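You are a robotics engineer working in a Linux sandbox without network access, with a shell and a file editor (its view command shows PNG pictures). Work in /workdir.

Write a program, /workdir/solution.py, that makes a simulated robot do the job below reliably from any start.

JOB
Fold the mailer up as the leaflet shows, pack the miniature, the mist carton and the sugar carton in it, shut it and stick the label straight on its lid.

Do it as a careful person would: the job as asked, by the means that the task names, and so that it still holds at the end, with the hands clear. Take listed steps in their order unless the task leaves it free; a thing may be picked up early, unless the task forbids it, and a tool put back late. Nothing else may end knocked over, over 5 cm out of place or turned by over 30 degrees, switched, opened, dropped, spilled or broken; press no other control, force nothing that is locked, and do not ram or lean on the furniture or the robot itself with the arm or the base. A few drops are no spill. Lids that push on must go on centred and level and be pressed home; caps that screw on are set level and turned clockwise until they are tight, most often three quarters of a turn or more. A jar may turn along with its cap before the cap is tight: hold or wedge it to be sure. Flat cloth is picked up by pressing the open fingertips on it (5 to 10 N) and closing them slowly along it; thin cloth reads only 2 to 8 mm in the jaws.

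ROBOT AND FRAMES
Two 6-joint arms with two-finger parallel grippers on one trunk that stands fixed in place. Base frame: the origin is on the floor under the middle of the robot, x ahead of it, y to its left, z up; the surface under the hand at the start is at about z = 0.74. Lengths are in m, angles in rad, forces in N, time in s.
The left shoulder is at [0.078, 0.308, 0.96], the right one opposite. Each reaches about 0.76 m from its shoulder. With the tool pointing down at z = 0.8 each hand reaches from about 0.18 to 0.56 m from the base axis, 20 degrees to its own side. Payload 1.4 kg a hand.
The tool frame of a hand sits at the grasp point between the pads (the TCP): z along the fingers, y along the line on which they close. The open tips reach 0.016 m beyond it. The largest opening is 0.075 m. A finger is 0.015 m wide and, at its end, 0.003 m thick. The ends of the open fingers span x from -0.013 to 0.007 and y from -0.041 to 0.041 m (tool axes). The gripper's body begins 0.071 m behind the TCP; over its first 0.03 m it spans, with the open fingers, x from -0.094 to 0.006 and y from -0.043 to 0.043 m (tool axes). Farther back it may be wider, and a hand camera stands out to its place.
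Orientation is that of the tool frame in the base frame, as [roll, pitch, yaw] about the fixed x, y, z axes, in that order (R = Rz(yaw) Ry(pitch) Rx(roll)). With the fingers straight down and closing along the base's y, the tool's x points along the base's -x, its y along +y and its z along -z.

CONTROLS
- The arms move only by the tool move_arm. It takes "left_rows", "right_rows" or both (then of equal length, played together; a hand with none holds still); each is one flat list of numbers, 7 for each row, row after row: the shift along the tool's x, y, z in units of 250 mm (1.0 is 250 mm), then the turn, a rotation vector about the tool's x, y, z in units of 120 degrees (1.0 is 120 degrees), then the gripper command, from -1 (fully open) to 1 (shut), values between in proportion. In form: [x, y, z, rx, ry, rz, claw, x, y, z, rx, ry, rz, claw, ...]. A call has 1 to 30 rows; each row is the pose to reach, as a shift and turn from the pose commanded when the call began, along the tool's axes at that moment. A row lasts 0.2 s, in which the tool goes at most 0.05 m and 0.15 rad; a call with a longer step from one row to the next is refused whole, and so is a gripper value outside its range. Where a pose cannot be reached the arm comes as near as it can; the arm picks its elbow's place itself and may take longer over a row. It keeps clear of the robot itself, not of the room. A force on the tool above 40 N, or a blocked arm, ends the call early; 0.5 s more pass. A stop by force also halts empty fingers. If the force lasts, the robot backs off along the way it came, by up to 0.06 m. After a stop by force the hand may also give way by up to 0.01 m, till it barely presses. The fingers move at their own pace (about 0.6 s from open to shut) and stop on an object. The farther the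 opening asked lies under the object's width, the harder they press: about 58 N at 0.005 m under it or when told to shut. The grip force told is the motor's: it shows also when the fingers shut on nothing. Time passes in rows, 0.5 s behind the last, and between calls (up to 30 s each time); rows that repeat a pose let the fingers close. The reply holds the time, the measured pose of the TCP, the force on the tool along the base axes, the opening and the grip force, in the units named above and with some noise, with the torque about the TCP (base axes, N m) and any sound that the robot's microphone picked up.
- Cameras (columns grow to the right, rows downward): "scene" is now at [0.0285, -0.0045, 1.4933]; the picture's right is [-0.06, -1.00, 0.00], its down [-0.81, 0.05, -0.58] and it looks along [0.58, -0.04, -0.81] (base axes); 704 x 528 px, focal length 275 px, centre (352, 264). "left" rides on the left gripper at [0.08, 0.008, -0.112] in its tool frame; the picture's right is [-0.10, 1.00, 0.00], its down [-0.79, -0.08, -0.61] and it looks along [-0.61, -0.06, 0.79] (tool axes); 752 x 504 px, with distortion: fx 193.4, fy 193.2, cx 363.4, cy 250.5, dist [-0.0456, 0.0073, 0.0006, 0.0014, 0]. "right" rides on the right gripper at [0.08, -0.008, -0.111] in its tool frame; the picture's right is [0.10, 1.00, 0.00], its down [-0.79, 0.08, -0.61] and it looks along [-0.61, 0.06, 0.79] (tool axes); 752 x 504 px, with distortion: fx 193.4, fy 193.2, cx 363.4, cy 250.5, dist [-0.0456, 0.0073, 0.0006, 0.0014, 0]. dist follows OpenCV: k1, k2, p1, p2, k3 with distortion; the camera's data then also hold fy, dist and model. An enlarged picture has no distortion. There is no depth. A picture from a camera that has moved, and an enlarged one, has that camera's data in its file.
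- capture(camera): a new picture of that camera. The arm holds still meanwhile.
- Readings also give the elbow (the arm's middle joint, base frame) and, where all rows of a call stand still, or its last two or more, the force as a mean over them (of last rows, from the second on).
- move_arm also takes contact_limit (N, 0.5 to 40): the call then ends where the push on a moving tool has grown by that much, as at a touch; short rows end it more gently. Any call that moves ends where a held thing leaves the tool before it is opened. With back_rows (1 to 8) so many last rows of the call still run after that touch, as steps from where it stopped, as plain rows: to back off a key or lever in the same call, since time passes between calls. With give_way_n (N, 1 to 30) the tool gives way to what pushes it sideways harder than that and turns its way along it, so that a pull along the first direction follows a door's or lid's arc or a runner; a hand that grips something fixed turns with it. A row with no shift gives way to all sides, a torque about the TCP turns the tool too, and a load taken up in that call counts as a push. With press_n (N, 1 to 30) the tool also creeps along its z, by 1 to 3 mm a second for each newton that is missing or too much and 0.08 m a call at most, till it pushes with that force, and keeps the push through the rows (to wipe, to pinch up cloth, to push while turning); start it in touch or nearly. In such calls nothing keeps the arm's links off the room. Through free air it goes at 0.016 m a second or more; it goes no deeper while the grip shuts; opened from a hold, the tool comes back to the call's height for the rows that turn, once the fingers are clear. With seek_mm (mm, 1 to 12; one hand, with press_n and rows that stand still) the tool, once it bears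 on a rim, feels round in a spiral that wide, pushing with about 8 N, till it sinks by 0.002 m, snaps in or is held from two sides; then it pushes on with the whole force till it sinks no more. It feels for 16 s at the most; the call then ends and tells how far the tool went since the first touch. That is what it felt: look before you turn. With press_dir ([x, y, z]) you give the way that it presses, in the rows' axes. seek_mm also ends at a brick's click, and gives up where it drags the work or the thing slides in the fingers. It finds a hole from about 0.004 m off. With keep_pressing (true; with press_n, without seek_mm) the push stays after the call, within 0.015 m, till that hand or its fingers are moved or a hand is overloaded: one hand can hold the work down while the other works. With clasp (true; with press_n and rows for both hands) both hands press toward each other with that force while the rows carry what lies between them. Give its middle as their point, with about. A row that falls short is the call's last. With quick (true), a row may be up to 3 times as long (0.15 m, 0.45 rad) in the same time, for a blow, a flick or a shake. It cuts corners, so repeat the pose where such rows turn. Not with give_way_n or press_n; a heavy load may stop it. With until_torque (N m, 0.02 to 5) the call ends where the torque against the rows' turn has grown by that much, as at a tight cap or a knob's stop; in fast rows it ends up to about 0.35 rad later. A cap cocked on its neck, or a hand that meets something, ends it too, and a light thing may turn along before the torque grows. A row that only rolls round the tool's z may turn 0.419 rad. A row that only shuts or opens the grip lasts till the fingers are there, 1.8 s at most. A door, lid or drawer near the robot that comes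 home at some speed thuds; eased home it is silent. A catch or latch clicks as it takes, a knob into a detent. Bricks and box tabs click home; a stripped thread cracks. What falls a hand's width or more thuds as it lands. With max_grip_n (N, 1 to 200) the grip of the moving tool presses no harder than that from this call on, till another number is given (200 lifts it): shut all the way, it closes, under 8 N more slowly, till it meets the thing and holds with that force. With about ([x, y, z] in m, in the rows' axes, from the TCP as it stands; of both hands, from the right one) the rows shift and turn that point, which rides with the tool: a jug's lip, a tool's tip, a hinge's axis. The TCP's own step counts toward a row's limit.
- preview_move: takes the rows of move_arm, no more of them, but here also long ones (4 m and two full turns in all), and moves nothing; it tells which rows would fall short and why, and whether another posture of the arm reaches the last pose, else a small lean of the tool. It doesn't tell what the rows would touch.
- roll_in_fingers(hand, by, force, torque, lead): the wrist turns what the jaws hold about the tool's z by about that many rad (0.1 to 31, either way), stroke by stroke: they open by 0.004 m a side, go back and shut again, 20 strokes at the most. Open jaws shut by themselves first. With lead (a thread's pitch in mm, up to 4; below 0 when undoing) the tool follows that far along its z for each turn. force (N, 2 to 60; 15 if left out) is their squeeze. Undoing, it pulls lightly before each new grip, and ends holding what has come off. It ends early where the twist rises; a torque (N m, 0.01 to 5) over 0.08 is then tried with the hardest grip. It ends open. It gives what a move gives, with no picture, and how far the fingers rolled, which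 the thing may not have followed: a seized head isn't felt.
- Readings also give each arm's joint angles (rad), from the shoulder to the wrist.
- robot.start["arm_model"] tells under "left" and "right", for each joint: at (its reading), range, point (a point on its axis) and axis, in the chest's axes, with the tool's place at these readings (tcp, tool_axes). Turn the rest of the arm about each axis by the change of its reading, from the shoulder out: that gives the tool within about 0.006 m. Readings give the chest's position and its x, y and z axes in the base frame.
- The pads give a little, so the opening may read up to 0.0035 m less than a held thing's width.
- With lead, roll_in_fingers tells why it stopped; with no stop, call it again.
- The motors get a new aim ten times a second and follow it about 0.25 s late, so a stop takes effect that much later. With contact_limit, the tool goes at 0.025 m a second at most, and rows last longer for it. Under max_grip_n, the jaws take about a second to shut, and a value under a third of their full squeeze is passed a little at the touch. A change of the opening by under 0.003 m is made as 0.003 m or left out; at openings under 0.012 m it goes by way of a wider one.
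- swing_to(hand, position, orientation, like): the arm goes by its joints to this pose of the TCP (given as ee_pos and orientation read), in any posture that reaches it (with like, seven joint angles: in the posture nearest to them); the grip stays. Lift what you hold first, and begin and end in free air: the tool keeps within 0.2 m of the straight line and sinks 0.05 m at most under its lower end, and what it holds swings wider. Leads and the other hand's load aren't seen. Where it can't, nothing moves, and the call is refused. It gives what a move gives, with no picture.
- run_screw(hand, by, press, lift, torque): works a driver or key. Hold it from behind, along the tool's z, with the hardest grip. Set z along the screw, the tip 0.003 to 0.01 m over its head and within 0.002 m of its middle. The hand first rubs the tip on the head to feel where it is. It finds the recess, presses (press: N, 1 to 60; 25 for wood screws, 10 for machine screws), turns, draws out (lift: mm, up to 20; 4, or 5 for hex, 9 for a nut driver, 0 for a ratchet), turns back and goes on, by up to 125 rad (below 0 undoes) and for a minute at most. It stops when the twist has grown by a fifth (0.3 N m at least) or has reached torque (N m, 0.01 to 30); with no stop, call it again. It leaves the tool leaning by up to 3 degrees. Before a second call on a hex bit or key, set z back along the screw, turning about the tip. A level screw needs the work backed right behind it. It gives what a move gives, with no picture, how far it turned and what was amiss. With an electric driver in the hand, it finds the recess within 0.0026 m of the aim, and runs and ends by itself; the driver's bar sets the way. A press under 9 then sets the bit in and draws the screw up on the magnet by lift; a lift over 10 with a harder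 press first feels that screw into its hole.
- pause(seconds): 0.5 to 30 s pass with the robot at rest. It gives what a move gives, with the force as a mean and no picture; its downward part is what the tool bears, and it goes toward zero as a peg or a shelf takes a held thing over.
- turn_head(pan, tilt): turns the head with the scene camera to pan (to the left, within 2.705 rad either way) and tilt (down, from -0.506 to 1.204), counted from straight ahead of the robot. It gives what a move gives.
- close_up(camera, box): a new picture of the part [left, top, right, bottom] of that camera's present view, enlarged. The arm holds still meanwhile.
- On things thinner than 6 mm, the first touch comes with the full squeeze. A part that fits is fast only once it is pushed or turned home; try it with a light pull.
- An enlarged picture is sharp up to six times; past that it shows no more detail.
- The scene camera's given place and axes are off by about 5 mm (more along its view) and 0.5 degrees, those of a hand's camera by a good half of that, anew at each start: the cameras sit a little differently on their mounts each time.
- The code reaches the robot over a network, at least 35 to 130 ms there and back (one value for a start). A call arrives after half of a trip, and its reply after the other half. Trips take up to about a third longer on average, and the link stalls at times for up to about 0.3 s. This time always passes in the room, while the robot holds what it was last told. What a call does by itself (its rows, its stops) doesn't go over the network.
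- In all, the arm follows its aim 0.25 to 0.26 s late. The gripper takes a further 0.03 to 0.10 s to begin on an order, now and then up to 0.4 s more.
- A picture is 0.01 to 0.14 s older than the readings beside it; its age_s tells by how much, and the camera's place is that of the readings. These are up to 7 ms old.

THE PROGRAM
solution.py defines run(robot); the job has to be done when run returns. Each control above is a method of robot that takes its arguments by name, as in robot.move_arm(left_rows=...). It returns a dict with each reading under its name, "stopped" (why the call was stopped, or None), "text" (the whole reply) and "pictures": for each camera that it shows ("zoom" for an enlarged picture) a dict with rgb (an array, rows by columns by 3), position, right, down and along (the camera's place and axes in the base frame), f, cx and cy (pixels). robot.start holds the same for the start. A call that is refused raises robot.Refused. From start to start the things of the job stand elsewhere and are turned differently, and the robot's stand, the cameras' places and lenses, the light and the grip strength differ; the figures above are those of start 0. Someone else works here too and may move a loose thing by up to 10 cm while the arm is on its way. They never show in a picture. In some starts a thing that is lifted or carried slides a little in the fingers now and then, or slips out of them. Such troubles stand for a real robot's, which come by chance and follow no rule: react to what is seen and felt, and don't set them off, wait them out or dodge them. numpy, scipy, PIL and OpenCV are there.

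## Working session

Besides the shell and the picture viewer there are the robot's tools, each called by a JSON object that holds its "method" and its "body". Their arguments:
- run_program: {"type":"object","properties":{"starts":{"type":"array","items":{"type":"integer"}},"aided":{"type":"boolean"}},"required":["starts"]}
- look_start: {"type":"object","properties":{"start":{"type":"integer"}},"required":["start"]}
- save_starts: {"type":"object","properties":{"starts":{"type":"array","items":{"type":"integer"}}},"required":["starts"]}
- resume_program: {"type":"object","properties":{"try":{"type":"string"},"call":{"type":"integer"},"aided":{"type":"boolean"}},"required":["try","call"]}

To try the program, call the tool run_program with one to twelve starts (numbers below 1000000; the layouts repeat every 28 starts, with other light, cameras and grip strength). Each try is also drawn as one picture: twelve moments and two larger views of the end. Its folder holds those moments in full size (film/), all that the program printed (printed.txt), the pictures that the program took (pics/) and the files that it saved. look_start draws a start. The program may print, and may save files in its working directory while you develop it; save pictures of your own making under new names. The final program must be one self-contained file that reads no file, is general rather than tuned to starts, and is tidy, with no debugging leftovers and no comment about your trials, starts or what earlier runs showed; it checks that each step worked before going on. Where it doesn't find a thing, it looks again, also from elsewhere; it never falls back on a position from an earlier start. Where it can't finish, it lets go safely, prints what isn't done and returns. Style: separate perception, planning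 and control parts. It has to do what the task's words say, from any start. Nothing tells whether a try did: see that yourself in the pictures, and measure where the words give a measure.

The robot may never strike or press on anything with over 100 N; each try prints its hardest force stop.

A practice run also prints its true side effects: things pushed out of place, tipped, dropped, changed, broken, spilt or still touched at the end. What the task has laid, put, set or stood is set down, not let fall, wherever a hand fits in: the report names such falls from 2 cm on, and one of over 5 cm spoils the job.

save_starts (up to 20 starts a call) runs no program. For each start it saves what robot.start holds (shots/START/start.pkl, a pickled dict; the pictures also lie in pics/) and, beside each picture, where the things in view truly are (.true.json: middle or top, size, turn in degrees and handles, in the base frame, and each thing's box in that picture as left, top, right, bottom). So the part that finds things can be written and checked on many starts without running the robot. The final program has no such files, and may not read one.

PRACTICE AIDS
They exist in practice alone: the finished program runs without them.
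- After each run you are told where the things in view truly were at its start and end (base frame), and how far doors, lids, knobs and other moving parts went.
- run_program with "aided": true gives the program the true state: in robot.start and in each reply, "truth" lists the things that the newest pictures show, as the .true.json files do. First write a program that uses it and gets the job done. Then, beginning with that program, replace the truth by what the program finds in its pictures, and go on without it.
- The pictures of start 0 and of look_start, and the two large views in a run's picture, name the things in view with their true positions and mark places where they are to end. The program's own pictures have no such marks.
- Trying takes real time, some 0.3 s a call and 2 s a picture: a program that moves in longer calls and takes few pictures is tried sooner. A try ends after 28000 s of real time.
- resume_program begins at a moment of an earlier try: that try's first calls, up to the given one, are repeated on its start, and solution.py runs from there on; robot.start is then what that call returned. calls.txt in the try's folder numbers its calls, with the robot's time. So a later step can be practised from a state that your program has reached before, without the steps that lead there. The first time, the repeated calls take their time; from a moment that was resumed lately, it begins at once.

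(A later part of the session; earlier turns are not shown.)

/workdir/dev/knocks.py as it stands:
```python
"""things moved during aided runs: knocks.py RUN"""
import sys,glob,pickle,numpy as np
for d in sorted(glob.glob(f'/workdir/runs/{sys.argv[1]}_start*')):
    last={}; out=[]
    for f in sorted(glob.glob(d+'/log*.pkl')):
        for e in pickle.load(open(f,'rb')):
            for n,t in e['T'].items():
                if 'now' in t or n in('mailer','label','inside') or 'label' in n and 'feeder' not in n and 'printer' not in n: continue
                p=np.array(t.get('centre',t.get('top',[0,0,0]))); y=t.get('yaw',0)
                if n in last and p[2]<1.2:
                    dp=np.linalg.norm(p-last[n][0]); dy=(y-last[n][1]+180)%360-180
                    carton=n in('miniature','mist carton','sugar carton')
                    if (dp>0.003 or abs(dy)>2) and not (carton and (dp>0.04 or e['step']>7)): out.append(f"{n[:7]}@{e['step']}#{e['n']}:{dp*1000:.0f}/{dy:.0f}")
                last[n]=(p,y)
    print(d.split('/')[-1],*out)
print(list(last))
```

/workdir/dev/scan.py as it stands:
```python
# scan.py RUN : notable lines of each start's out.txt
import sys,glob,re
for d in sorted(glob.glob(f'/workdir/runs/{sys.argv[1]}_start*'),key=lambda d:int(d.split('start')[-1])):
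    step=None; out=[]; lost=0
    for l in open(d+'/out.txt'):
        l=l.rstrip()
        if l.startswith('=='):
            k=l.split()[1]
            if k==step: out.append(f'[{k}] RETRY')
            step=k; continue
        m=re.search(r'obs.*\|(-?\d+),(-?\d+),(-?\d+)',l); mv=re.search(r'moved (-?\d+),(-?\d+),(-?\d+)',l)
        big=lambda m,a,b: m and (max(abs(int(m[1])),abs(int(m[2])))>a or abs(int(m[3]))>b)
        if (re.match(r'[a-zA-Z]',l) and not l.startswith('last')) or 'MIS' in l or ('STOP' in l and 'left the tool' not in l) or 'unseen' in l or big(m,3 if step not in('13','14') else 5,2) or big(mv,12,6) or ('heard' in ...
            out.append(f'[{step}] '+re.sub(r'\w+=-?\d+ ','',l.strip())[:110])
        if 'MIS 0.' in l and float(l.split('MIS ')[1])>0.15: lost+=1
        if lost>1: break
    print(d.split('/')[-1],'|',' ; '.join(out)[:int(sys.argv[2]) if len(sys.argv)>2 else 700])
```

{"method": "run_program", "body": {"starts": [443,471,499,417,445,446,444,447,457,455,454,459], "aided": true}}

```text
start 443: the program ran to its end; ended at 1634 s after 1327 calls; force stops 0; side effects: none; picture: runs/111_start443/film.png
truly, at the start (base frame, m): mailer middle [0.36, -0.046, 0.741], turned -98.0 degrees; miniature middle [0.4, 0.307, 0.75], turned -68.0 degrees; mailer inside top [0.364, -0.046, 0.743], turned -98.0 degrees; mist carton middle [0.364, 0.457, 0.748], turned 11.0 degrees; sugar carton middle [0.491, 0.185, 0.748], turned -62.0 degrees; label middle [0.39, -0.324, 0.815], turned -81.0 degrees; mailer front wall middle [0.281, -0.034, 0.741], turned to 0.0 degrees (shut 90.0, open 0.0); mailer right front ear middle [0.267, -0.143, 0.741], turned to -0.0 degrees (shut 90.0, open 0.0); mailer left front ear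 middle [0.298, 0.075, 0.741], turned to -0.0 degrees (shut 90.0, open 0.0); mailer right outer wall middle [0.342, -0.171, 0.741], turned to -0.0 degrees (shut 90.0, open 0.0); mailer left inner wall middle [0.389, 0.152, 0.741], turned to -0.0 degrees (shut 90.0, open 0.0); mailer right wall top middle [0.336, -0.208, 0.741], turned to -0.0 degrees (shut 90.0, open 0.0); mailer back wall middle [0.439, -0.057, 0.741], turned to -0.0 degrees (shut 90.0, open 0.0); mailer left outer wall middle [0.378, 0.08, 0.741], turned to -0.0 degrees (shut 90.0, open 0.0); mailer left wall top middle [0.384, 0.117, 0.741], turned to -0.0 degrees (shut 90.0, open 0.0); mailer right back ear middle [0.422, -0.166, 0.741], turned to 0.0 degrees (shut 90.0, open 0.0)
truly, at the end (base frame, m): sugar carton middle [0.412, -0.043, 0.788], turned -89.0 degrees; label middle [0.414, -0.045, 0.808], turned -89.0 degrees; label feeder middle [0.439, -0.316, 0.777], turned -80.0 degrees
truly, parts that move: mailer front wall turns from 90 (shut) to 0 (open) degrees: 0 at the start, 0 to 147.9 on the way, 89.2 at the end; mailer right front ear turns from 90 (shut) to 0 (open) degrees: -0 at the start, -31.3 to 155.3 on the way, 89.4 at the end; mailer left front ear turns from 90 (shut) to 0 (open) degrees: -0 at the start, -31.3 to 152.7 on the way, 89.4 at the end; mailer right outer wall turns from 90 (shut) to 0 (open) degrees: -0 at the start, -0 to 90.3 on the way, 89.6 at the end; mailer left inner wall turns from 90 (shut) to 0 (open) degrees: -0 at the start, -0 to 110.2 on the way, 84.7 at the end; mailer right wall top turns from 90 (shut) to 0 (open) degrees: -0 at the start, -0.1 to 99.2 on the way, 83.2 at the end; mailer back wall turns from 90 (shut) to 0 (open) degrees: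 -0 at the start, -0 to 91.2 on the way, 91.1 at the end; mailer left outer wall turns from 90 (shut) to 0 (open) degrees: -0 at the start, -5.5 to 90.4 on the way, 89.6 at the end
last state 1327 t 1633.5

start 471: the program ran to its end; ended at 1250 s after 1144 calls; force stops 0; side effects: none; picture: runs/111_start471/film.png
truly, at the start (base frame, m): mailer middle [0.36, -0.046, 0.741], turned -98.0 degrees; miniature middle [0.4, 0.307, 0.75], turned -68.0 degrees; mailer inside top [0.364, -0.046, 0.743], turned -98.0 degrees; mist carton middle [0.364, 0.457, 0.748], turned 11.0 degrees; sugar carton middle [0.491, 0.184, 0.748], turned -62.0 degrees; label middle [0.39, -0.324, 0.815], turned -81.0 degrees; mailer front wall middle [0.281, -0.034, 0.741], turned to 0.0 degrees (shut 90.0, open 0.0); mailer right front ear middle [0.267, -0.143, 0.741], turned to -0.0 degrees (shut 90.0, open 0.0); mailer right outer wall middle [0.342, -0.171, 0.741], turned to -0.0 degrees (shut 90.0, open 0.0); mailer left front ear middle [0.298, 0.075, 0.741], turned to -0.0 degrees (shut 90.0, open 0.0); mailer left inner wall middle [0.389, 0.152, 0.741], turned to -0.0 degrees (shut 90.0, open 0.0); mailer right wall top middle [0.336, -0.208, 0.741], turned to -0.0 degrees (shut 90.0, open 0.0); mailer left wall top middle [0.384, 0.116, 0.741], turned to -0.0 degrees (shut 90.0, open 0.0); mailer back wall middle [0.439, -0.057, 0.741], turned to -0.0 degrees (shut 90.0, open 0.0); mailer left outer wall middle [0.378, 0.08, 0.741], turned to -0.0 degrees (shut 90.0, open 0.0); mailer right back ear middle [0.422, -0.166, 0.741], turned to 0.0 degrees (shut 90.0, open 0.0)
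truly, at the end (base frame, m): sugar carton middle [0.383, 0.026, 0.788], turned -81.0 degrees; label middle [0.384, 0.022, 0.808], turned -81.0 degrees; label feeder middle [0.439, -0.316, 0.777], turned -81.0 degrees
truly, parts that move: mailer front wall turns from 90 (shut) to 0 (open) degrees: 0 at the start, 0 to 146.6 on the way, 89.2 at the end; mailer right front ear turns from 90 (shut) to 0 (open) degrees: -0 at the start, -27.9 to 154.9 on the way, 89.4 at the end; mailer right outer wall turns from 90 (shut) to 0 (open) degrees: -0 at the start, -0 to 90.3 on the way, 89.6 at the end; mailer left front ear turns from 90 (shut) to 0 (open) degrees: -0 at the start, -27.9 to 152.7 on the way, 89.4 at the end; mailer left inner wall turns from 90 (shut) to 0 (open) degrees: -0 at the start, -0 to 103.6 on the way, 84.7 at the end; mailer right wall top turns from 90 (shut) to 0 (open) degrees: -0 at the start, -0.1 to 99.1 on the way, 82.7 at the end; mailer left wall top turns from 90 (shut) to 0 (open) degrees: -0 at the start, -0.1 to 98.4 on the way, 94.6 at the end; mailer back wall turns from 90 (shut) to 0 (open) degrees: -0 at the start, -0.1 to 91.2 on the way, 91.1 at the end
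last state 1144 t 1250.2

start 499: the program ran to its end; ended at 1305 s after 1197 calls; force stops 0; side effects: none; picture: runs/111_start499/film.png
truly, at the start (base frame, m): mailer middle [0.36, -0.046, 0.741], turned -98.0 degrees; miniature middle [0.4, 0.307, 0.75], turned -68.0 degrees; mailer inside top [0.364, -0.046, 0.743], turned -98.0 degrees; mist carton middle [0.364, 0.457, 0.748], turned 11.0 degrees; sugar carton middle [0.491, 0.184, 0.748], turned -62.0 degrees; label middle [0.39, -0.324, 0.815], turned -81.0 degrees; mailer left inner wall middle [0.389, 0.152, 0.741], turned to -0.0 degrees (shut 90.0, open 0.0); mailer left wall top middle [0.384, 0.116, 0.741], turned to -0.0 degrees (shut 90.0, open 0.0); mailer front wall middle [0.281, -0.034, 0.741], turned to 0.0 degrees (shut 90.0, open 0.0); mailer right front ear middle [0.267, -0.143, 0.741], turned to -0.0 degrees (shut 90.0, open 0.0); mailer left outer wall middle [0.378, 0.08, 0.741], turned to -0.0 degrees (shut 90.0, open 0.0); mailer left front ear middle [0.298, 0.075, 0.741], turned to -0.0 degrees (shut 90.0, open 0.0); mailer right outer wall middle [0.342, -0.171, 0.741], turned to -0.0 degrees (shut 90.0, open 0.0); mailer right wall top middle [0.336, -0.208, 0.741], turned to -0.0 degrees (shut 90.0, open 0.0); mailer left back ear middle [0.453, 0.052, 0.741], turned to 0.0 degrees (shut 90.0, open 0.0); mailer right inner wall middle [0.331, -0.243, 0.741], turned to -0.0 degrees (shut 90.0, open 0.0)
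truly, at the end (base frame, m): sugar carton middle [0.386, 0.007, 0.788], turned 101.0 degrees; label middle [0.385, -0.003, 0.808], turned -81.0 degrees; label feeder middle [0.439, -0.316, 0.777], turned -80.0 degrees
truly, parts that move: mailer left inner wall turns from 90 (shut) to 0 (open) degrees: -0 at the start, -0 to 110.1 on the way, 84.7 at the end; mailer left wall top turns from 90 (shut) to 0 (open) degrees: -0 at the start, -0.1 to 97.1 on the way, 94.7 at the end; mailer front wall turns from 90 (shut) to 0 (open) degrees: 0 at the start, 0 to 144.6 on the way, 89.2 at the end; mailer right front ear turns from 90 (shut) to 0 (open) degrees: -0 at the start, -22.4 to 153.1 on the way, 89.4 at the end; mailer left outer wall turns from 90 (shut) to 0 (open) degrees: -0 at the start, -6.8 to 90.4 on the way, 89.6 at the end; mailer left front ear turns from 90 (shut) to 0 (open) degrees: -0 at the start, -22.7 to 150.6 on the way, 89.4 at the end; mailer right outer wall turns from 90 (shut) to 0 (open) degrees: -0 at the start, -0 to 90.2 on the way, 89.6 at the end; mailer right wall top turns from 90 (shut) to 0 (open) degrees: -0 at the start, -0.1 to 99.1 on the way, 82.5 at the end
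last state 1197 t 1304.5

start 417: the program ran to its end; ended at 1275 s after 1189 calls; force stops 0; side effects: none; picture: runs/111_start417/film.png
truly, at the start (base frame, m): mailer middle [0.448, 0.048, 0.741], turned -37.0 degrees; miniature middle [0.331, 0.373, 0.75], turned 97.0 degrees; mailer inside top [0.45, 0.051, 0.743], turned -37.0 degrees; mist carton middle [0.606, 0.375, 0.748], turned 53.0 degrees; sugar carton middle [0.516, 0.405, 0.748], turned 73.0 degrees; label middle [0.345, -0.246, 0.815], turned -105.0 degrees; label feeder middle [0.393, -0.259, 0.777], turned -105.0 degrees; mailer right front ear middle [0.489, -0.081, 0.741], turned to -0.0 degrees (shut 90.0, open 0.0); mailer left inner wall middle [0.288, 0.168, 0.741], turned to -0.0 degrees (shut 90.0, open 0.0); mailer front wall middle [0.4, -0.016, 0.741], turned to -0.0 degrees (shut 90.0, open 0.0)
truly, at the end (base frame, m): sugar carton middle [0.408, -0.032, 0.788], turned 92.0 degrees; label middle [0.409, -0.04, 0.808], turned -88.0 degrees; label feeder middle [0.393, -0.259, 0.777], turned -105.0 degrees
truly, parts that move: mailer right front ear turns from 90 (shut) to 0 (open) degrees: -0 at the start, -27.9 to 151.7 on the way, 89.4 at the end; mailer left inner wall turns from 90 (shut) to 0 (open) degrees: -0 at the start, -0 to 110.2 on the way, 96.3 at the end; mailer front wall turns from 90 (shut) to 0 (open) degrees: -0 at the start, -0 to 146.9 on the way, 89.2 at the end; mailer left lid wing turns from 90 (shut) to 0 (open) degrees: 0 at the start, 0 to 172 on the way, 100.1 at the end; mailer left outer wall turns from 90 (shut) to 0 (open) degrees: -0 at the start, -4.5 to 90.4 on the way, 89.6 at the end; mailer left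 back ear turns from 90 (shut) to 0 (open) degrees: 0 at the start, 0 to 158.7 on the way, 89.9 at the end; mailer left wall top turns from 90 (shut) to 0 (open) degrees: -0 at the start, -0.2 to 98.2 on the way, 83 at the end; mailer back wall turns from 90 (shut) to 0 (open) degrees: -0 at the start, -0.1 to 91.2 on the way, 91.1 at the end
last state 1189 t 1274.9

start 445: the program ran to its end; ended at 1340 s after 1145 calls; force stops 0; side effects: none; picture: runs/111_start445/film.png
truly, at the start (base frame, m): mailer middle [0.448, 0.048, 0.741], turned -37.0 degrees; miniature middle [0.331, 0.373, 0.75], turned 97.0 degrees; mailer inside top [0.45, 0.051, 0.743], turned -37.0 degrees; mist carton middle [0.606, 0.375, 0.748], turned 53.0 degrees; sugar carton middle [0.516, 0.405, 0.748], turned 73.0 degrees; label middle [0.345, -0.246, 0.815], turned -105.0 degrees; label feeder middle [0.393, -0.259, 0.777], turned -105.0 degrees; mailer right front ear middle [0.489, -0.081, 0.741], turned to -0.0 degrees (shut 90.0, open 0.0); mailer front wall middle [0.4, -0.016, 0.741], turned to -0.0 degrees (shut 90.0, open 0.0)
truly, at the end (base frame, m): sugar carton middle [0.388, 0.018, 0.788], turned -81.0 degrees; label middle [0.391, 0.017, 0.808], turned -80.0 degrees; label feeder middle [0.393, -0.259, 0.777], turned -105.0 degrees
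truly, parts that move: mailer right front ear turns from 90 (shut) to 0 (open) degrees: -0 at the start, -27.9 to 151.3 on the way, 89.4 at the end; mailer front wall turns from 90 (shut) to 0 (open) degrees: -0 at the start, -0 to 147.1 on the way, 89.2 at the end; mailer left inner wall turns from 90 (shut) to 0 (open) degrees: -0 at the start, -0 to 110.4 on the way, 84.8 at the end; mailer left lid wing turns from 90 (shut) to 0 (open) degrees: 0 at the start, -1.5 to 172 on the way, 100.8 at the end; mailer left back ear turns from 90 (shut) to 0 (open) degrees: 0 at the start, 0 to 164 on the way, 89.4 at the end; mailer left outer wall turns from 90 (shut) to 0 (open) degrees: -0 at the start, -6.4 to 90.4 on the way, 89.6 at the end; mailer left wall top turns from 90 (shut) to 0 (open) degrees: -0 at the start, -0.1 to 98.1 on the way, 94.6 at the end; mailer back wall turns from 90 (shut) to 0 (open) degrees: -0 at the start, -0 to 91.2 on the way, 91.1 at the end
last state 1145 t 1339.7

start 446: the program ran to its end; ended at 1221 s after 1088 calls; force stops 0; side effects: none; picture: runs/111_start446/film.png
truly, at the start (base frame, m): mailer middle [0.449, 0.1, 0.741], turned -110.0 degrees; miniature middle [0.361, 0.442, 0.75], turned 50.0 degrees; mailer inside top [0.453, 0.099, 0.743], turned -110.0 degrees; mist carton middle [0.5, 0.425, 0.748], turned -10.0 degrees; sugar carton middle [0.602, 0.246, 0.748], turned -165.0 degrees; label middle [0.449, -0.3, 0.815], turned -56.0 degrees; mailer right front ear middle [0.337, 0.024, 0.741], turned to -0.0 degrees (shut 90.0, open 0.0); mailer right inner wall middle [0.379, -0.087, 0.741], turned to -0.0 degrees (shut 90.0, open 0.0); mailer right wall top middle [0.392,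 -0.054, 0.741], turned to -0.0 degrees (shut 90.0, open 0.0); mailer right outer wall middle [0.404, -0.019, 0.741], turned to -0.0 degrees (shut 90.0, open 0.0); mailer front wall middle [0.374, 0.128, 0.741], turned to 0.0 degrees (shut 90.0, open 0.0); mailer right back ear middle [0.484, -0.031, 0.741], turned to 0.0 degrees (shut 90.0, open 0.0); mailer back wall middle [0.524, 0.072, 0.741], turned to -0.0 degrees (shut 90.0, open 0.0); mailer right lid wing middle [0.559, -0.055, 0.741], turned to 0.0 degrees (shut 90.0, open 0.0); label feeder middle [0.491, -0.272, 0.777], turned -56.0 degrees; mailer left front ear middle [0.414, 0.231, 0.741], turned to -0.0 degrees (shut 90.0, open 0.0)
truly, at the end (base frame, m): sugar carton middle [0.388, 0.022, 0.788], turned 97.0 degrees; label middle [0.386, 0.016, 0.808], turned -83.0 degrees; label feeder middle [0.491, -0.272, 0.777], turned -56.0 degrees
truly, parts that move: mailer right front ear turns from 90 (shut) to 0 (open) degrees: -0 at the start, -35.4 to 150.5 on the way, 89.4 at the end; mailer right inner wall turns from 90 (shut) to 0 (open) degrees: -0 at the start, -0 to 107 on the way, 96.7 at the end; mailer right wall top turns from 90 (shut) to 0 (open) degrees: -0 at the start, -0.1 to 99.2 on the way, 82.6 at the end; mailer right outer wall turns from 90 (shut) to 0 (open) degrees: -0 at the start, -0 to 90.3 on the way, 89.6 at the end; mailer front wall turns from 90 (shut) to 0 (open) degrees: 0 at the start, 0 to 148.8 on the way, 89.2 at the end; mailer right back ear turns from 90 (shut) to 0 (open) degrees: 0 at the start, 0 to 162.5 on the way, 89.4 at the end; mailer back wall turns from 90 (shut) to 0 (open) degrees: -0 at the start, -0.1 to 91.2 on the way, 91.1 at the end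; mailer right lid wing turns from 90 (shut) to 0 (open) degrees: 0 at the start, -0.4 to 172 on the way, 100.3 at the end
last state 1088 t 1220.5

start 444: the program ran to its end; ended at 1188 s after 1105 calls; force stops 0; side effects: none; picture: runs/111_start444/film.png
truly, at the start (base frame, m): mailer middle [0.397, -0.151, 0.741], turned -113.0 degrees; miniature middle [0.305, 0.299, 0.75], turned 16.0 degrees; mailer inside top [0.401, -0.152, 0.743], turned -113.0 degrees; mist carton middle [0.548, 0.113, 0.748], turned -59.0 degrees; sugar carton middle [0.451, 0.133, 0.748], turned -117.0 degrees; label middle [0.435, -0.46, 0.815], turned -57.0 degrees; mailer front wall middle [0.324, -0.12, 0.741], turned to 0.0 degrees (shut 90.0, open 0.0); mailer right front ear middle [0.282, -0.222, 0.741], turned to -0.0 degrees (shut 90.0, open 0.0); mailer right outer wall middle [0.348, -0.268, 0.741], turned to -0.0 degrees (shut 90.0, open 0.0); mailer right wall top middle [0.334, -0.302, 0.741], turned to -0.0 degrees (shut 90.0, open 0.0); mailer right back ear middle [0.427, -0.282, 0.741], turned to 0.0 degrees (shut 90.0, open 0.0); mailer back wall middle [0.471, -0.181, 0.741], turned to -0.0 degrees (shut 90.0, open 0.0); mailer right inner wall middle [0.32, -0.335, 0.741], turned to -0.0 degrees (shut 90.0, open 0.0); mailer left front ear middle [0.367, -0.019, 0.741], turned to -0.0 degrees (shut 90.0, open 0.0); mailer left outer wall middle [0.446, -0.033, 0.741], turned to -0.0 degrees (shut 90.0, open 0.0); mailer right lid wing middle [0.502, -0.309, 0.741], turned to 0.0 degrees (shut 90.0, open 0.0)
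truly, at the end (base frame, m): mailer middle [0.389, -0.037, 0.741], turned -82.0 degrees; miniature middle [0.389, -0.035, 0.753], turned -82.0 degrees; sugar carton middle [0.386, -0.031, 0.788], turned 97.0 degrees; label middle [0.387, -0.037, 0.808], turned -82.0 degrees; label feeder middle [0.477, -0.433, 0.777], turned -57.0 degrees
truly, parts that move: mailer front wall turns from 90 (shut) to 0 (open) degrees: 0 at the start, 0 to 145.5 on the way, 89.2 at the end; mailer right front ear turns from 90 (shut) to 0 (open) degrees: -0 at the start, -24.8 to 155.3 on the way, 89.4 at the end; mailer right outer wall turns from 90 (shut) to 0 (open) degrees: -0 at the start, -0 to 90.2 on the way, 89.6 at the end; mailer right wall top turns from 90 (shut) to 0 (open) degrees: -0 at the start, -0.1 to 99 on the way, 82 at the end; mailer right back ear turns from 90 (shut) to 0 (open) degrees: 0 at the start, 0 to 160.5 on the way, 89.4 at the end; mailer back wall turns from 90 (shut) to 0 (open) degrees: -0 at the start, -0 to 91.2 on the way, 91.1 at the end; mailer right inner wall turns from 90 (shut) to 0 (open) degrees: -0 at the start, -0 to 110.4 on the way, 97.3 at the end; mailer left front ear turns from 90 (shut) to 0 (open) degrees: -0 at the start, -25.1 to 153.5 on the way, 89.4 at the end
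last state 1105 t 1187.9

start 447: the program ran to its end; ended at 1234 s after 1129 calls; force stops 0; side effects: none; picture: runs/111_start447/film.png
truly, at the start (base frame, m): mailer middle [0.427, -0.114, 0.741], turned -104.0 degrees; miniature middle [0.327, 0.269, 0.75], turned -128.0 degrees; mailer inside top [0.431, -0.115, 0.743], turned -104.0 degrees; mist carton middle [0.432, 0.29, 0.748], turned -85.0 degrees; sugar carton middle [0.517, 0.219, 0.748], turned -116.0 degrees; label middle [0.526, -0.419, 0.815], turned -114.0 degrees; mailer front wall middle [0.349, -0.095, 0.741], turned to 0.0 degrees (shut 90.0, open 0.0); mailer right front ear middle [0.324, -0.202, 0.741], turned to -0.0 degrees (shut 90.0, open 0.0); mailer right outer wall middle [0.396, -0.237, 0.741], turned to -0.0 degrees (shut 90.0, open 0.0); mailer right wall top middle [0.387, -0.273, 0.741], turned to -0.0 degrees (shut 90.0, open 0.0); mailer left front ear middle [0.377, 0.012, 0.741], turned to -0.0 degrees (shut 90.0, open 0.0); mailer right inner wall middle [0.378, -0.308, 0.741], turned to -0.0 degrees (shut 90.0, open 0.0); mailer back wall middle [0.504, -0.134, 0.741], turned to -0.0 degrees (shut 90.0, open 0.0); mailer right back ear middle [0.476, -0.24, 0.741], turned to 0.0 degrees (shut 90.0, open 0.0); mailer left outer wall middle [0.457, 0.009, 0.741], turned to -0.0 degrees (shut 90.0, open 0.0); mailer left wall top middle [0.466, 0.045, 0.741], turned to -0.0 degrees (shut 90.0, open 0.0)
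truly, at the end (base frame, m): sugar carton middle [0.402, -0.045, 0.788], turned -89.0 degrees; label middle [0.409, -0.049, 0.809], turned -90.0 degrees; label feeder middle [0.572, -0.439, 0.777], turned -114.0 degrees
truly, parts that move: mailer front wall turns from 90 (shut) to 0 (open) degrees: 0 at the start, 0 to 148.1 on the way, 89.2 at the end; mailer right front ear turns from 90 (shut) to 0 (open) degrees: -0 at the start, -32.6 to 157 on the way, 89.4 at the end; mailer right outer wall turns from 90 (shut) to 0 (open) degrees: -0 at the start, -0 to 90.2 on the way, 89.6 at the end; mailer right wall top turns from 90 (shut) to 0 (open) degrees: -0 at the start, -0.1 to 98.9 on the way, 81.5 at the end; mailer left front ear turns from 90 (shut) to 0 (open) degrees: -0 at the start, -32.6 to 150.9 on the way, 89.4 at the end; mailer right inner wall turns from 90 (shut) to 0 (open) degrees: -0 at the start, -0 to 110.2 on the way, 97.8 at the end; mailer back wall turns from 90 (shut) to 0 (open) degrees: -0 at the start, -0.1 to 91.2 on the way, 91.1 at the end; mailer right back ear turns from 90 (shut) to 0 (open) degrees: 0 at the start, 0 to 156.8 on the way, 89.4 at the end
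last state 1129 t 1233.8

start 457: the program ran to its end; ended at 1280 s after 1100 calls; force stops 0; side effects: none; picture: runs/111_start457/film.png
truly, at the start (base frame, m): mailer middle [0.407, -0.098, 0.741], turned -96.0 degrees; miniature middle [0.366, 0.369, 0.75], turned 95.0 degrees; mailer inside top [0.411, -0.098, 0.743], turned -96.0 degrees; mist carton middle [0.528, 0.111, 0.748], turned 109.0 degrees; sugar carton middle [0.615, 0.227, 0.748], turned 146.0 degrees; label middle [0.493, -0.399, 0.815], turned -69.0 degrees; mailer front wall middle [0.327, -0.089, 0.741], turned to -0.0 degrees (shut 90.0, open 0.0); mailer right front ear middle [0.317, -0.199, 0.741], turned to -0.0 degrees (shut 90.0, open 0.0); mailer left front ear middle [0.34, 0.02, 0.741], turned to -0.0 degrees (shut 90.0, open 0.0); mailer right outer wall middle [0.394, -0.224, 0.741], turned to -0.0 degrees (shut 90.0, open 0.0); mailer left outer wall middle [0.42, 0.029, 0.741], turned to -0.0 degrees (shut 90.0, open 0.0); mailer back wall middle [0.486, -0.106, 0.741], turned to -0.0 degrees (shut 90.0, open 0.0); mailer right wall top middle [0.39, -0.26, 0.741], turned to -0.0 degrees (shut 90.0, open 0.0); mailer right back ear middle [0.473, -0.215, 0.741], turned to 0.0 degrees (shut 90.0, open 0.0); mailer left wall top middle [0.424, 0.065, 0.741], turned to -0.0 degrees (shut 90.0, open 0.0); mailer right inner wall middle [0.386, -0.296, 0.741], turned to -0.0 degrees (shut 90.0, open 0.0)
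truly, at the end (base frame, m): mailer middle [0.422, -0.055, 0.741], turned -93.0 degrees; sugar carton middle [0.42, -0.047, 0.788], turned 87.0 degrees; label middle [0.421, -0.061, 0.808], turned -95.0 degrees; label feeder middle [0.54, -0.381, 0.777], turned -69.0 degrees; mailer right wall top middle [0.416, -0.145, 0.809], turned to 82.2 degrees (shut 90.0, open 0.0)
truly, parts that move: mailer front wall turns from 90 (shut) to 0 (open) degrees: -0 at the start, -0 to 147.2 on the way, 89.2 at the end; mailer right front ear turns from 90 (shut) to 0 (open) degrees: -0 at the start, -28.2 to 155.2 on the way, 89.4 at the end; mailer left front ear turns from 90 (shut) to 0 (open) degrees: -0 at the start, -28.4 to 155.5 on the way, 89.4 at the end; mailer right outer wall turns from 90 (shut) to 0 (open) degrees: -0 at the start, -0 to 90.3 on the way, 89.6 at the end; mailer left outer wall turns from 90 (shut) to 0 (open) degrees: -0 at the start, -5.8 to 90.4 on the way, 89.6 at the end; mailer back wall turns from 90 (shut) to 0 (open) degrees: -0 at the start, -0 to 91.2 on the way, 91.1 at the end; mailer right wall top turns from 90 (shut) to 0 (open) degrees: -0 at the start, -0 to 99.2 on the way, 82.2 at the end; mailer right back ear turns from 90 (shut) to 0 (open) degrees: 0 at the start, 0 to 160.7 on the way, 89.4 at the end
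last state 1100 t 1279.7

start 455: the program ran to its end; ended at 1219 s after 1081 calls; force stops 0; side effects: none; picture: runs/111_start455/film.png
truly, at the start (base frame, m): mailer middle [0.372, -0.094, 0.742], turned -81.0 degrees; miniature middle [0.467, 0.265, 0.75], turned 126.0 degrees; mailer inside top [0.376, -0.094, 0.743], turned -81.0 degrees; mist carton middle [0.535, 0.118, 0.748], turned -36.0 degrees; sugar carton middle [0.367, 0.403, 0.748], turned -176.0 degrees; label middle [0.418, -0.403, 0.815], turned -61.0 degrees; mailer front wall middle [0.294, -0.106, 0.742], turned to -0.0 degrees (shut 90.0, open 0.0); mailer right front ear middle [0.312, -0.215, 0.742], turned to -0.0 degrees (shut 90.0, open 0.0); mailer right outer wall middle [0.392, -0.22, 0.742], turned to 0.1 degrees (shut 90.0, open 0.0); mailer left front ear middle [0.278, 0.003, 0.742], turned to 0.0 degrees (shut 90.0, open 0.0); mailer right wall top middle [0.397, -0.256, 0.742], turned to -0.0 degrees (shut 90.0, open 0.0); mailer back wall middle [0.452, -0.082, 0.741], turned to 0.0 degrees (shut 90.0, open 0.0); mailer right back ear middle [0.467, -0.192, 0.741], turned to 0.0 degrees (shut 90.0, open 0.0); mailer left outer wall middle [0.353, 0.031, 0.742], turned to 0.0 degrees (shut 90.0, open 0.0); mailer right inner wall middle [0.403, -0.292, 0.742], turned to -0.0 degrees (shut 90.0, open 0.0); mailer left back ear middle [0.433, 0.026, 0.742], turned to 0.0 degrees (shut 90.0, open 0.0)
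truly, at the end (base frame, m): mailer middle [0.401, -0.064, 0.741], turned -86.0 degrees; sugar carton middle [0.399, -0.062, 0.788], turned 94.0 degrees; label middle [0.401, -0.066, 0.808], turned -86.0 degrees; label feeder middle [0.462, -0.379, 0.777], turned -61.0 degrees; mailer right wall top middle [0.408, -0.154, 0.809], turned to 82.3 degrees (shut 90.0, open 0.0)
truly, parts that move: mailer front wall turns from 90 (shut) to 0 (open) degrees: -0 at the start, -0 to 146.7 on the way, 89.2 at the end; mailer right front ear turns from 90 (shut) to 0 (open) degrees: -0 at the start, -27.9 to 156.2 on the way, 89.4 at the end; mailer right outer wall turns from 90 (shut) to 0 (open) degrees: 0.1 at the start, -0 to 90.3 on the way, 89.6 at the end; mailer left front ear turns from 90 (shut) to 0 (open) degrees: 0 at the start, -27.9 to 154.1 on the way, 89.4 at the end; mailer right wall top turns from 90 (shut) to 0 (open) degrees: -0 at the start, -0.1 to 99.2 on the way, 82.3 at the end; mailer back wall turns from 90 (shut) to 0 (open) degrees: 0 at the start, -0.1 to 91.2 on the way, 91.1 at the end; mailer right back ear turns from 90 (shut) to 0 (open) degrees: 0 at the start, 0 to 163.4 on the way, 89.4 at the end; mailer left outer wall turns from 90 (shut) to 0 (open) degrees: 0 at the start, -4.8 to 90.4 on the way, 89.6 at the end
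last state 1081 t 1218.8

start 454: the program ran to its end; ended at 1320 s after 1190 calls; force stops 0; side effects: none; picture: runs/111_start454/film.png
truly, at the start (base frame, m): mailer middle [0.391, 0.004, 0.741], turned -79.0 degrees; miniature middle [0.311, 0.311, 0.75], turned 66.0 degrees; mailer inside top [0.394, 0.005, 0.743], turned -79.0 degrees; mist carton middle [0.449, 0.299, 0.748], turned 33.0 degrees; sugar carton middle [0.46, 0.407, 0.748], turned -5.0 degrees; label middle [0.321, -0.308, 0.815], turned -105.0 degrees; label feeder middle [0.369, -0.321, 0.777], turned -105.0 degrees; mailer left inner wall middle [0.352, 0.2, 0.741], turned to -0.0 degrees (shut 90.0, open 0.0); mailer left wall top middle [0.359, 0.165, 0.741], turned to -0.0 degrees (shut 90.0, open 0.0); mailer left outer wall middle [0.366, 0.129, 0.741], turned to -0.0 degrees (shut 90.0, open 0.0); mailer left front ear middle [0.293, 0.097, 0.741], turned to -0.0 degrees (shut 90.0, open 0.0); mailer left back ear middle [0.446, 0.127, 0.741], turned to 0.0 degrees (shut 90.0, open 0.0); mailer right inner wall middle [0.429, -0.192, 0.741], turned to -0.0 degrees (shut 90.0, open 0.0); mailer right wall top middle [0.422, -0.157, 0.741], turned to -0.0 degrees (shut 90.0, open 0.0); mailer left lid wing middle [0.525, 0.139, 0.741], turned to 0.0 degrees (shut 90.0, open 0.0); mailer right front ear middle [0.335, -0.119, 0.741], turned to -0.0 degrees (shut 90.0, open 0.0)
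truly, at the end (base frame, m): sugar carton middle [0.386, 0.0, 0.788], turned -82.0 degrees; label middle [0.38, -0.008, 0.808], turned -82.0 degrees; label feeder middle [0.369, -0.321, 0.777], turned -105.0 degrees
truly, parts that move: mailer left inner wall turns from 90 (shut) to 0 (open) degrees: -0 at the start, -0 to 110.3 on the way, 84.7 at the end; mailer left wall top turns from 90 (shut) to 0 (open) degrees: -0 at the start, -0.1 to 96.4 on the way, 94.7 at the end; mailer left outer wall turns from 90 (shut) to 0 (open) degrees: -0 at the start, -5.9 to 90.4 on the way, 89.6 at the end; mailer left front ear turns from 90 (shut) to 0 (open) degrees: -0 at the start, -27.9 to 152.3 on the way, 89.4 at the end; mailer left back ear turns from 90 (shut) to 0 (open) degrees: 0 at the start, 0 to 163.2 on the way, 89.4 at the end; mailer right inner wall turns from 90 (shut) to 0 (open) degrees: -0 at the start, -0 to 110.1 on the way, 97.5 at the end; mailer right wall top turns from 90 (shut) to 0 (open) degrees: -0 at the start, -0.1 to 98.9 on the way, 81.8 at the end; mailer left lid wing turns from 90 (shut) to 0 (open) degrees: 0 at the start, -1.5 to 172 on the way, 100.3 at the end
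last state 1190 t 1319.9

start 459: the program ran to its end; ended at 1511 s after 1347 calls; force stops 1, the hardest at 40 N; side effects: none; picture: runs/111_start459/film.png
truly, at the start (base frame, m): mailer middle [0.357, -0.059, 0.741], turned 57.0 degrees; miniature middle [0.247, 0.242, 0.75], turned 112.0 degrees; mailer inside top [0.354, -0.057, 0.743], turned 57.0 degrees; mist carton middle [0.348, 0.162, 0.748], turned -57.0 degrees; sugar carton middle [0.371, 0.279, 0.748], turned -129.0 degrees; label middle [0.27, -0.424, 0.815], turned -57.0 degrees; mailer left outer wall middle [0.288, -0.166, 0.741], turned to -0.0 degrees (shut 90.0, open 0.0); mailer back wall middle [0.29, -0.015, 0.741], turned to -0.0 degrees (shut 90.0, open 0.0); mailer left back ear middle [0.231, -0.109, 0.741], turned to 0.0 degrees (shut 90.0, open 0.0); mailer right lid wing middle [0.283, 0.116, 0.741], turned to 0.0 degrees (shut 90.0, open 0.0); mailer front wall middle [0.424, -0.103, 0.741], turned to -0.0 degrees (shut 90.0, open 0.0); mailer left front ear middle [0.363, -0.194, 0.741], turned to -0.0 degrees (shut 90.0, open 0.0); mailer left wall top middle [0.268, -0.197, 0.741], turned to -0.0 degrees (shut 90.0, open 0.0); mailer right back ear middle [0.352, 0.076, 0.741], turned to 0.0 degrees (shut 90.0, open 0.0); mailer right inner wall middle [0.466, 0.108, 0.741], turned to -0.0 degrees (shut 90.0, open 0.0); mailer left inner wall middle [0.248, -0.227, 0.741], turned to -0.0 degrees (shut 90.0, open 0.0)
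truly, at the end (base frame, m): sugar carton middle [0.388, -0.003, 0.788], turned -88.0 degrees; label middle [0.392, -0.004, 0.808], turned -86.0 degrees; label feeder middle [0.312, -0.396, 0.777], turned -57.0 degrees
truly, parts that move: mailer left outer wall turns from 90 (shut) to 0 (open) degrees: -0 at the start, -3.1 to 90.4 on the way, 89.6 at the end; mailer back wall turns from 90 (shut) to 0 (open) degrees: -0 at the start, -0 to 91.2 on the way, 91.1 at the end; mailer left back ear turns from 90 (shut) to 0 (open) degrees: 0 at the start, 0 to 169.7 on the way, 89.4 at the end; mailer right lid wing turns from 90 (shut) to 0 (open) degrees: 0 at the start, 0 to 172 on the way, 100.4 at the end; mailer front wall turns from 90 (shut) to 0 (open) degrees: -0 at the start, -0 to 145 on the way, 89.2 at the end; mailer left front ear turns from 90 (shut) to 0 (open) degrees: -0 at the start, -23.8 to 154.1 on the way, 89.4 at the end; mailer left wall top turns from 90 (shut) to 0 (open) degrees: -0 at the start, -0.3 to 97.1 on the way, 94.7 at the end; mailer right back ear turns from 90 (shut) to 0 (open) degrees: 0 at the start, 0 to 164.4 on the way, 89.4 at the end
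last state 1347 t 1510.6
```

```bash
cd /workdir && cp -r src dev/src_111 2>/dev/null; python3 dev/scan.py 111 2>&1 | head -80; python3 dev/knocks.py 111 2>&1 | head -40; wc -l src/*
```

```text
111_start417 | [0] 91 obs moved 12,3,8 ; [5] 657 obs moved -10,12,-7
111_start443 | [0] 118 obs moved 3,14,-3 ; [1] 305 obs moved 9,13,5 ; [2] 480 obs moved 6,15,0 ; [5] 832 obs  feL~100 beR~96 moved -18,4,-4 ; [6] 904 obs moved 7,0,-1 MIS 0.06 ; [14] 1327 obs moved 20,-4,1
111_start444 | [0] making room: the carton has slipped out of the fingers ; [14] 1105 obs moved 37,-3,1
111_start445 | [0] 91 obs moved 9,6,7
111_start446 | [6] 668 obs moved 7,-1,-1 MIS 0.07
111_start447 | [0] 156 obs moved 19,17,-5 ; [14] 1129 obs moved 22,-4,0
111_start454 | [6] 705 obs MIS 0.06 ; [6] 708 obs MIS 0.06 ; [6] 728 obs  moved -6,-2,-0 MIS 0.11 ; [6] 760 obs moved 8,2,-0 MIS 0.13 ; [6] 777 obs oR~90 MIS 0.06 ; [14] 1190 obs moved 26,-1,0
111_start455 | [14] 1081 obs moved 24,-12,4
111_start457 | [8] packing the mist carton: the carton has slipped out of the fingers ; [8] RETRY ; [14] 1100 obs moved 17,-3,-0
111_start459 | [0] 154 obs moved -24,5,-58 ; [0] #166 STOP stopped in row 11 (right hand): the arm was blocked (hand on something outside); the commanded pose  ; [0] making room: a move was stopped (stopped in row 11 (right hand): the arm was blocked (hand on something outsid ; [0] #228 STOP stopped in row 13 (right hand): the force on the tool passed its limit at 40 N (the readings are fro ; [0] making room: a move was stopped (stopped in row 13 (right hand): the force on the tool passed its limit at 40  ; [0] 272 obs moved -2,-38,-29 ; [0] 299 obs moved -19,-2,-44 ; [0] 329 obs moved -45,14,-26 ; [6] 906 obs moved 14,2,0 ; [9] packing the sugar carton: the carton has slipped out of the fingers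 ; [9] RETR
111_start471 | [5] 638 obs |-1,-4,2 t2 beR~97 moved -25,7,-6 ; [6] 710 obs moved 7,-0,-1 MIS 0.06
111_start499 | [5] 632 obs |-0,-4,1 moved -20,8,-5 ; [14] 1197 obs moved 19,-2,1
111_start417
111_start443
111_start444 sugar c@0#173:9/-11 sugar c@5#578:16/3
111_start445 miniatu@2#332:28/-7
111_start446
111_start447
111_start454
111_start455
111_start457 miniatu@5#490:36/-5
111_start459
111_start471
111_start499 sugar c@6#662:35/-1 leaflet@6#662:12/3
['miniature', 'mist carton', 'sugar carton', 'label feeder', 'leaflet']
   239 src/00_head.py
   171 src/05_model.py
   153 src/10_see.py
   105 src/12_things.py
   142 src/14_mailer.py
   221 src/20_poses.py
   310 src/22_plan.py
   229 src/30_rig.py
   162 src/32_hand.py
   381 src/40_fold.py
   178 src/42_cartons.py
   371 src/60_job.py
  2662 total
```

```bash
cd /workdir; cat dev/final.py
```

```text
"""Builds the final solution.py from src."""
import ast, glob, re, sys, collections
lines = [l for f in sorted(glob.glob('/workdir/src/*.py')) for l in open(f)]
text = ''.join(l for l in lines if not ('# DEV' in l or '.note(' in l or '.keep(' in l))
tree = ast.parse(text)
used = collections.Counter([n.id for n in ast.walk(tree) if isinstance(n, ast.Name) and isinstance(n.ctx, ast.Load)] + [n.attr for n in ast.walk(tree) if isinstance(n, ast.Attribute) and isinstance(n.ctx, ast.Load)])
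for n in ast.walk(tree):
    names = []
    if isinstance(n, (ast.FunctionDef, ast.ClassDef)): names = [n.name]
    elif isinstance(n, (ast.Import, ast.ImportFrom)): names = [a.asname or a.name for a in n.names]
    elif isinstance(n, ast.Name) and isinstance(n.ctx, ast.Store): names = [n.id]
    elif isinstance(n, ast.Attribute) and isinstance(n.ctx, ast.Store): names = [n.attr]
    for name in names:
        if not used[name] and not name.startswith('_') and name != 'run': print('unused', name, n.lineno)
for fn in [n for n in ast.walk(tree) if isinstance(n, ast.FunctionDef)]:
    loads = {n.id for n in ast.walk(fn) if isinstance(n, ast.Name) and isinstance(n.ctx, ast.Load)}
    stores = {n.id for n in ast.walk(fn) if isinstance(n, ast.Name) and isinstance(n.ctx, ast.Store)} | {a.arg for a in fn.args.args}
    odd = [s for s in stores - loads if s not in ('_', 'self')]
    if odd: print('unused local', fn.name, odd)
open(sys.argv[1] if len(sys.argv) > 1 else '/workdir/solution.py', 'w').write(text)
print(len(text.splitlines()), 'lines; longest', max(map(len, text.splitlines())))
```

```bash
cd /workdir; ls; ls -d tries/111_start459 2>/dev/null || ls -d */111_start459; f=$(ls -d */111_start459); ls $f; grep -n -i "making room\|STOP\|slide\|place" $f/printed.txt | cut -c1-260 | head -50
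```

```text
__pycache__
dev
pics
runs
shots
solution.py
src
start0
runs/111_start459
calls.txt
film
film.png
log0000.pkl
log0050.pkl
log0100.pkl
log0150.pkl
out.txt
pics
printed.txt
solution.py
state1001.pkl
state1039.pkl
state1097.pkl
state1128.pkl
state1177.pkl
state1210.pkl
state1286.pkl
state1347.pkl
state456.pkl
state585.pkl
state613.pkl
state67.pkl
state717.pkl
state743.pkl
state841.pkl
state923.pkl
state963.pkl
```

```bash
cd /workdir && f=runs/111_start459; wc -l $f/out.txt; grep -v "^ *$" $f/out.txt | awk '{print substr($0,1,230)}' | grep -n -i "obs\|making room\|STOP\|slide\|place\|plan" | head -60
```

```text
179 runs/111_start459/out.txt
4:#67 places 378,-60,-80:0.1 415,-80,-90:0.0 415,-80,-90:0.0 415,-80,-90:0.9 415,-80,-90:0.0 415,-80,-90:0.0 440,40,-80:0.1 390,-40,-80:0.0 390,-40,-80:0.0 390,-40,-80:0.0 390,-40,-80:0.0 403,-0,-90:0.3 403,-0,-90:0.0 403,-0,-90:0.0
13: 154 obs moved -24,5,-58
14:#166 STOP stopped in row 11 (right hand): the arm was blocked (hand on something outside); the commanded pose is now the
15:making room: a move was stopped (stopped in row 11 (right hand): the arm was blocked (hand on something outside); the commanded pose is now the measured one)
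16: 177 obs moved 6,2,5
19:#228 STOP stopped in row 13 (right hand): the force on the tool passed its limit at 40 N (the readings are from after th
20:making room: a move was stopped (stopped in row 13 (right hand): the force on the tool passed its limit at 40 N (the readings are from after the stop); the commanded pose is now the measured one)
24: 272 obs moved -2,-38,-29
28: 299 obs moved -19,-2,-44
32: 329 obs moved -45,14,-26
36: 354 obs moved -10,3,-5
46: 456 obs beL~99
65: 585 obs F~80 feL~-5 moved -3,6,-4
69: 613 obs feL~92
74: 636 obs moved -4,8,-2
83: 717 obs beR~100
88: 743 obs feR~92
90: 751 obs F=90 
95: 784 obs F=86 
97: 793 obs Lid=-24 
99: 805 obs B=88 oL=9 tL=6 iL=5 
108: 841 obs Lid~-24 oL~90
112: 859 obs moved 4,-6,-1
114: 878 obs oR=11 tR=6 iR=5  moved -6,-3,-1
122: 906 obs moved 14,2,0
123: 923 obs oR~91
135:#1019 STOP stopped in row 5 (left hand): the held thing left the tool; the commanded pose is now the measured one
147: 1128 obs wL~102
154: 1177 obs wR~102
159: 1210 obs Fl~52
166:#1258 STOP stopped in row 3 (right hand): the held thing left the tool; the commanded pose is now the measured one
174: 1309 obs wL~90 wR~90
177: 1347 obs moved 6,-3,0
```

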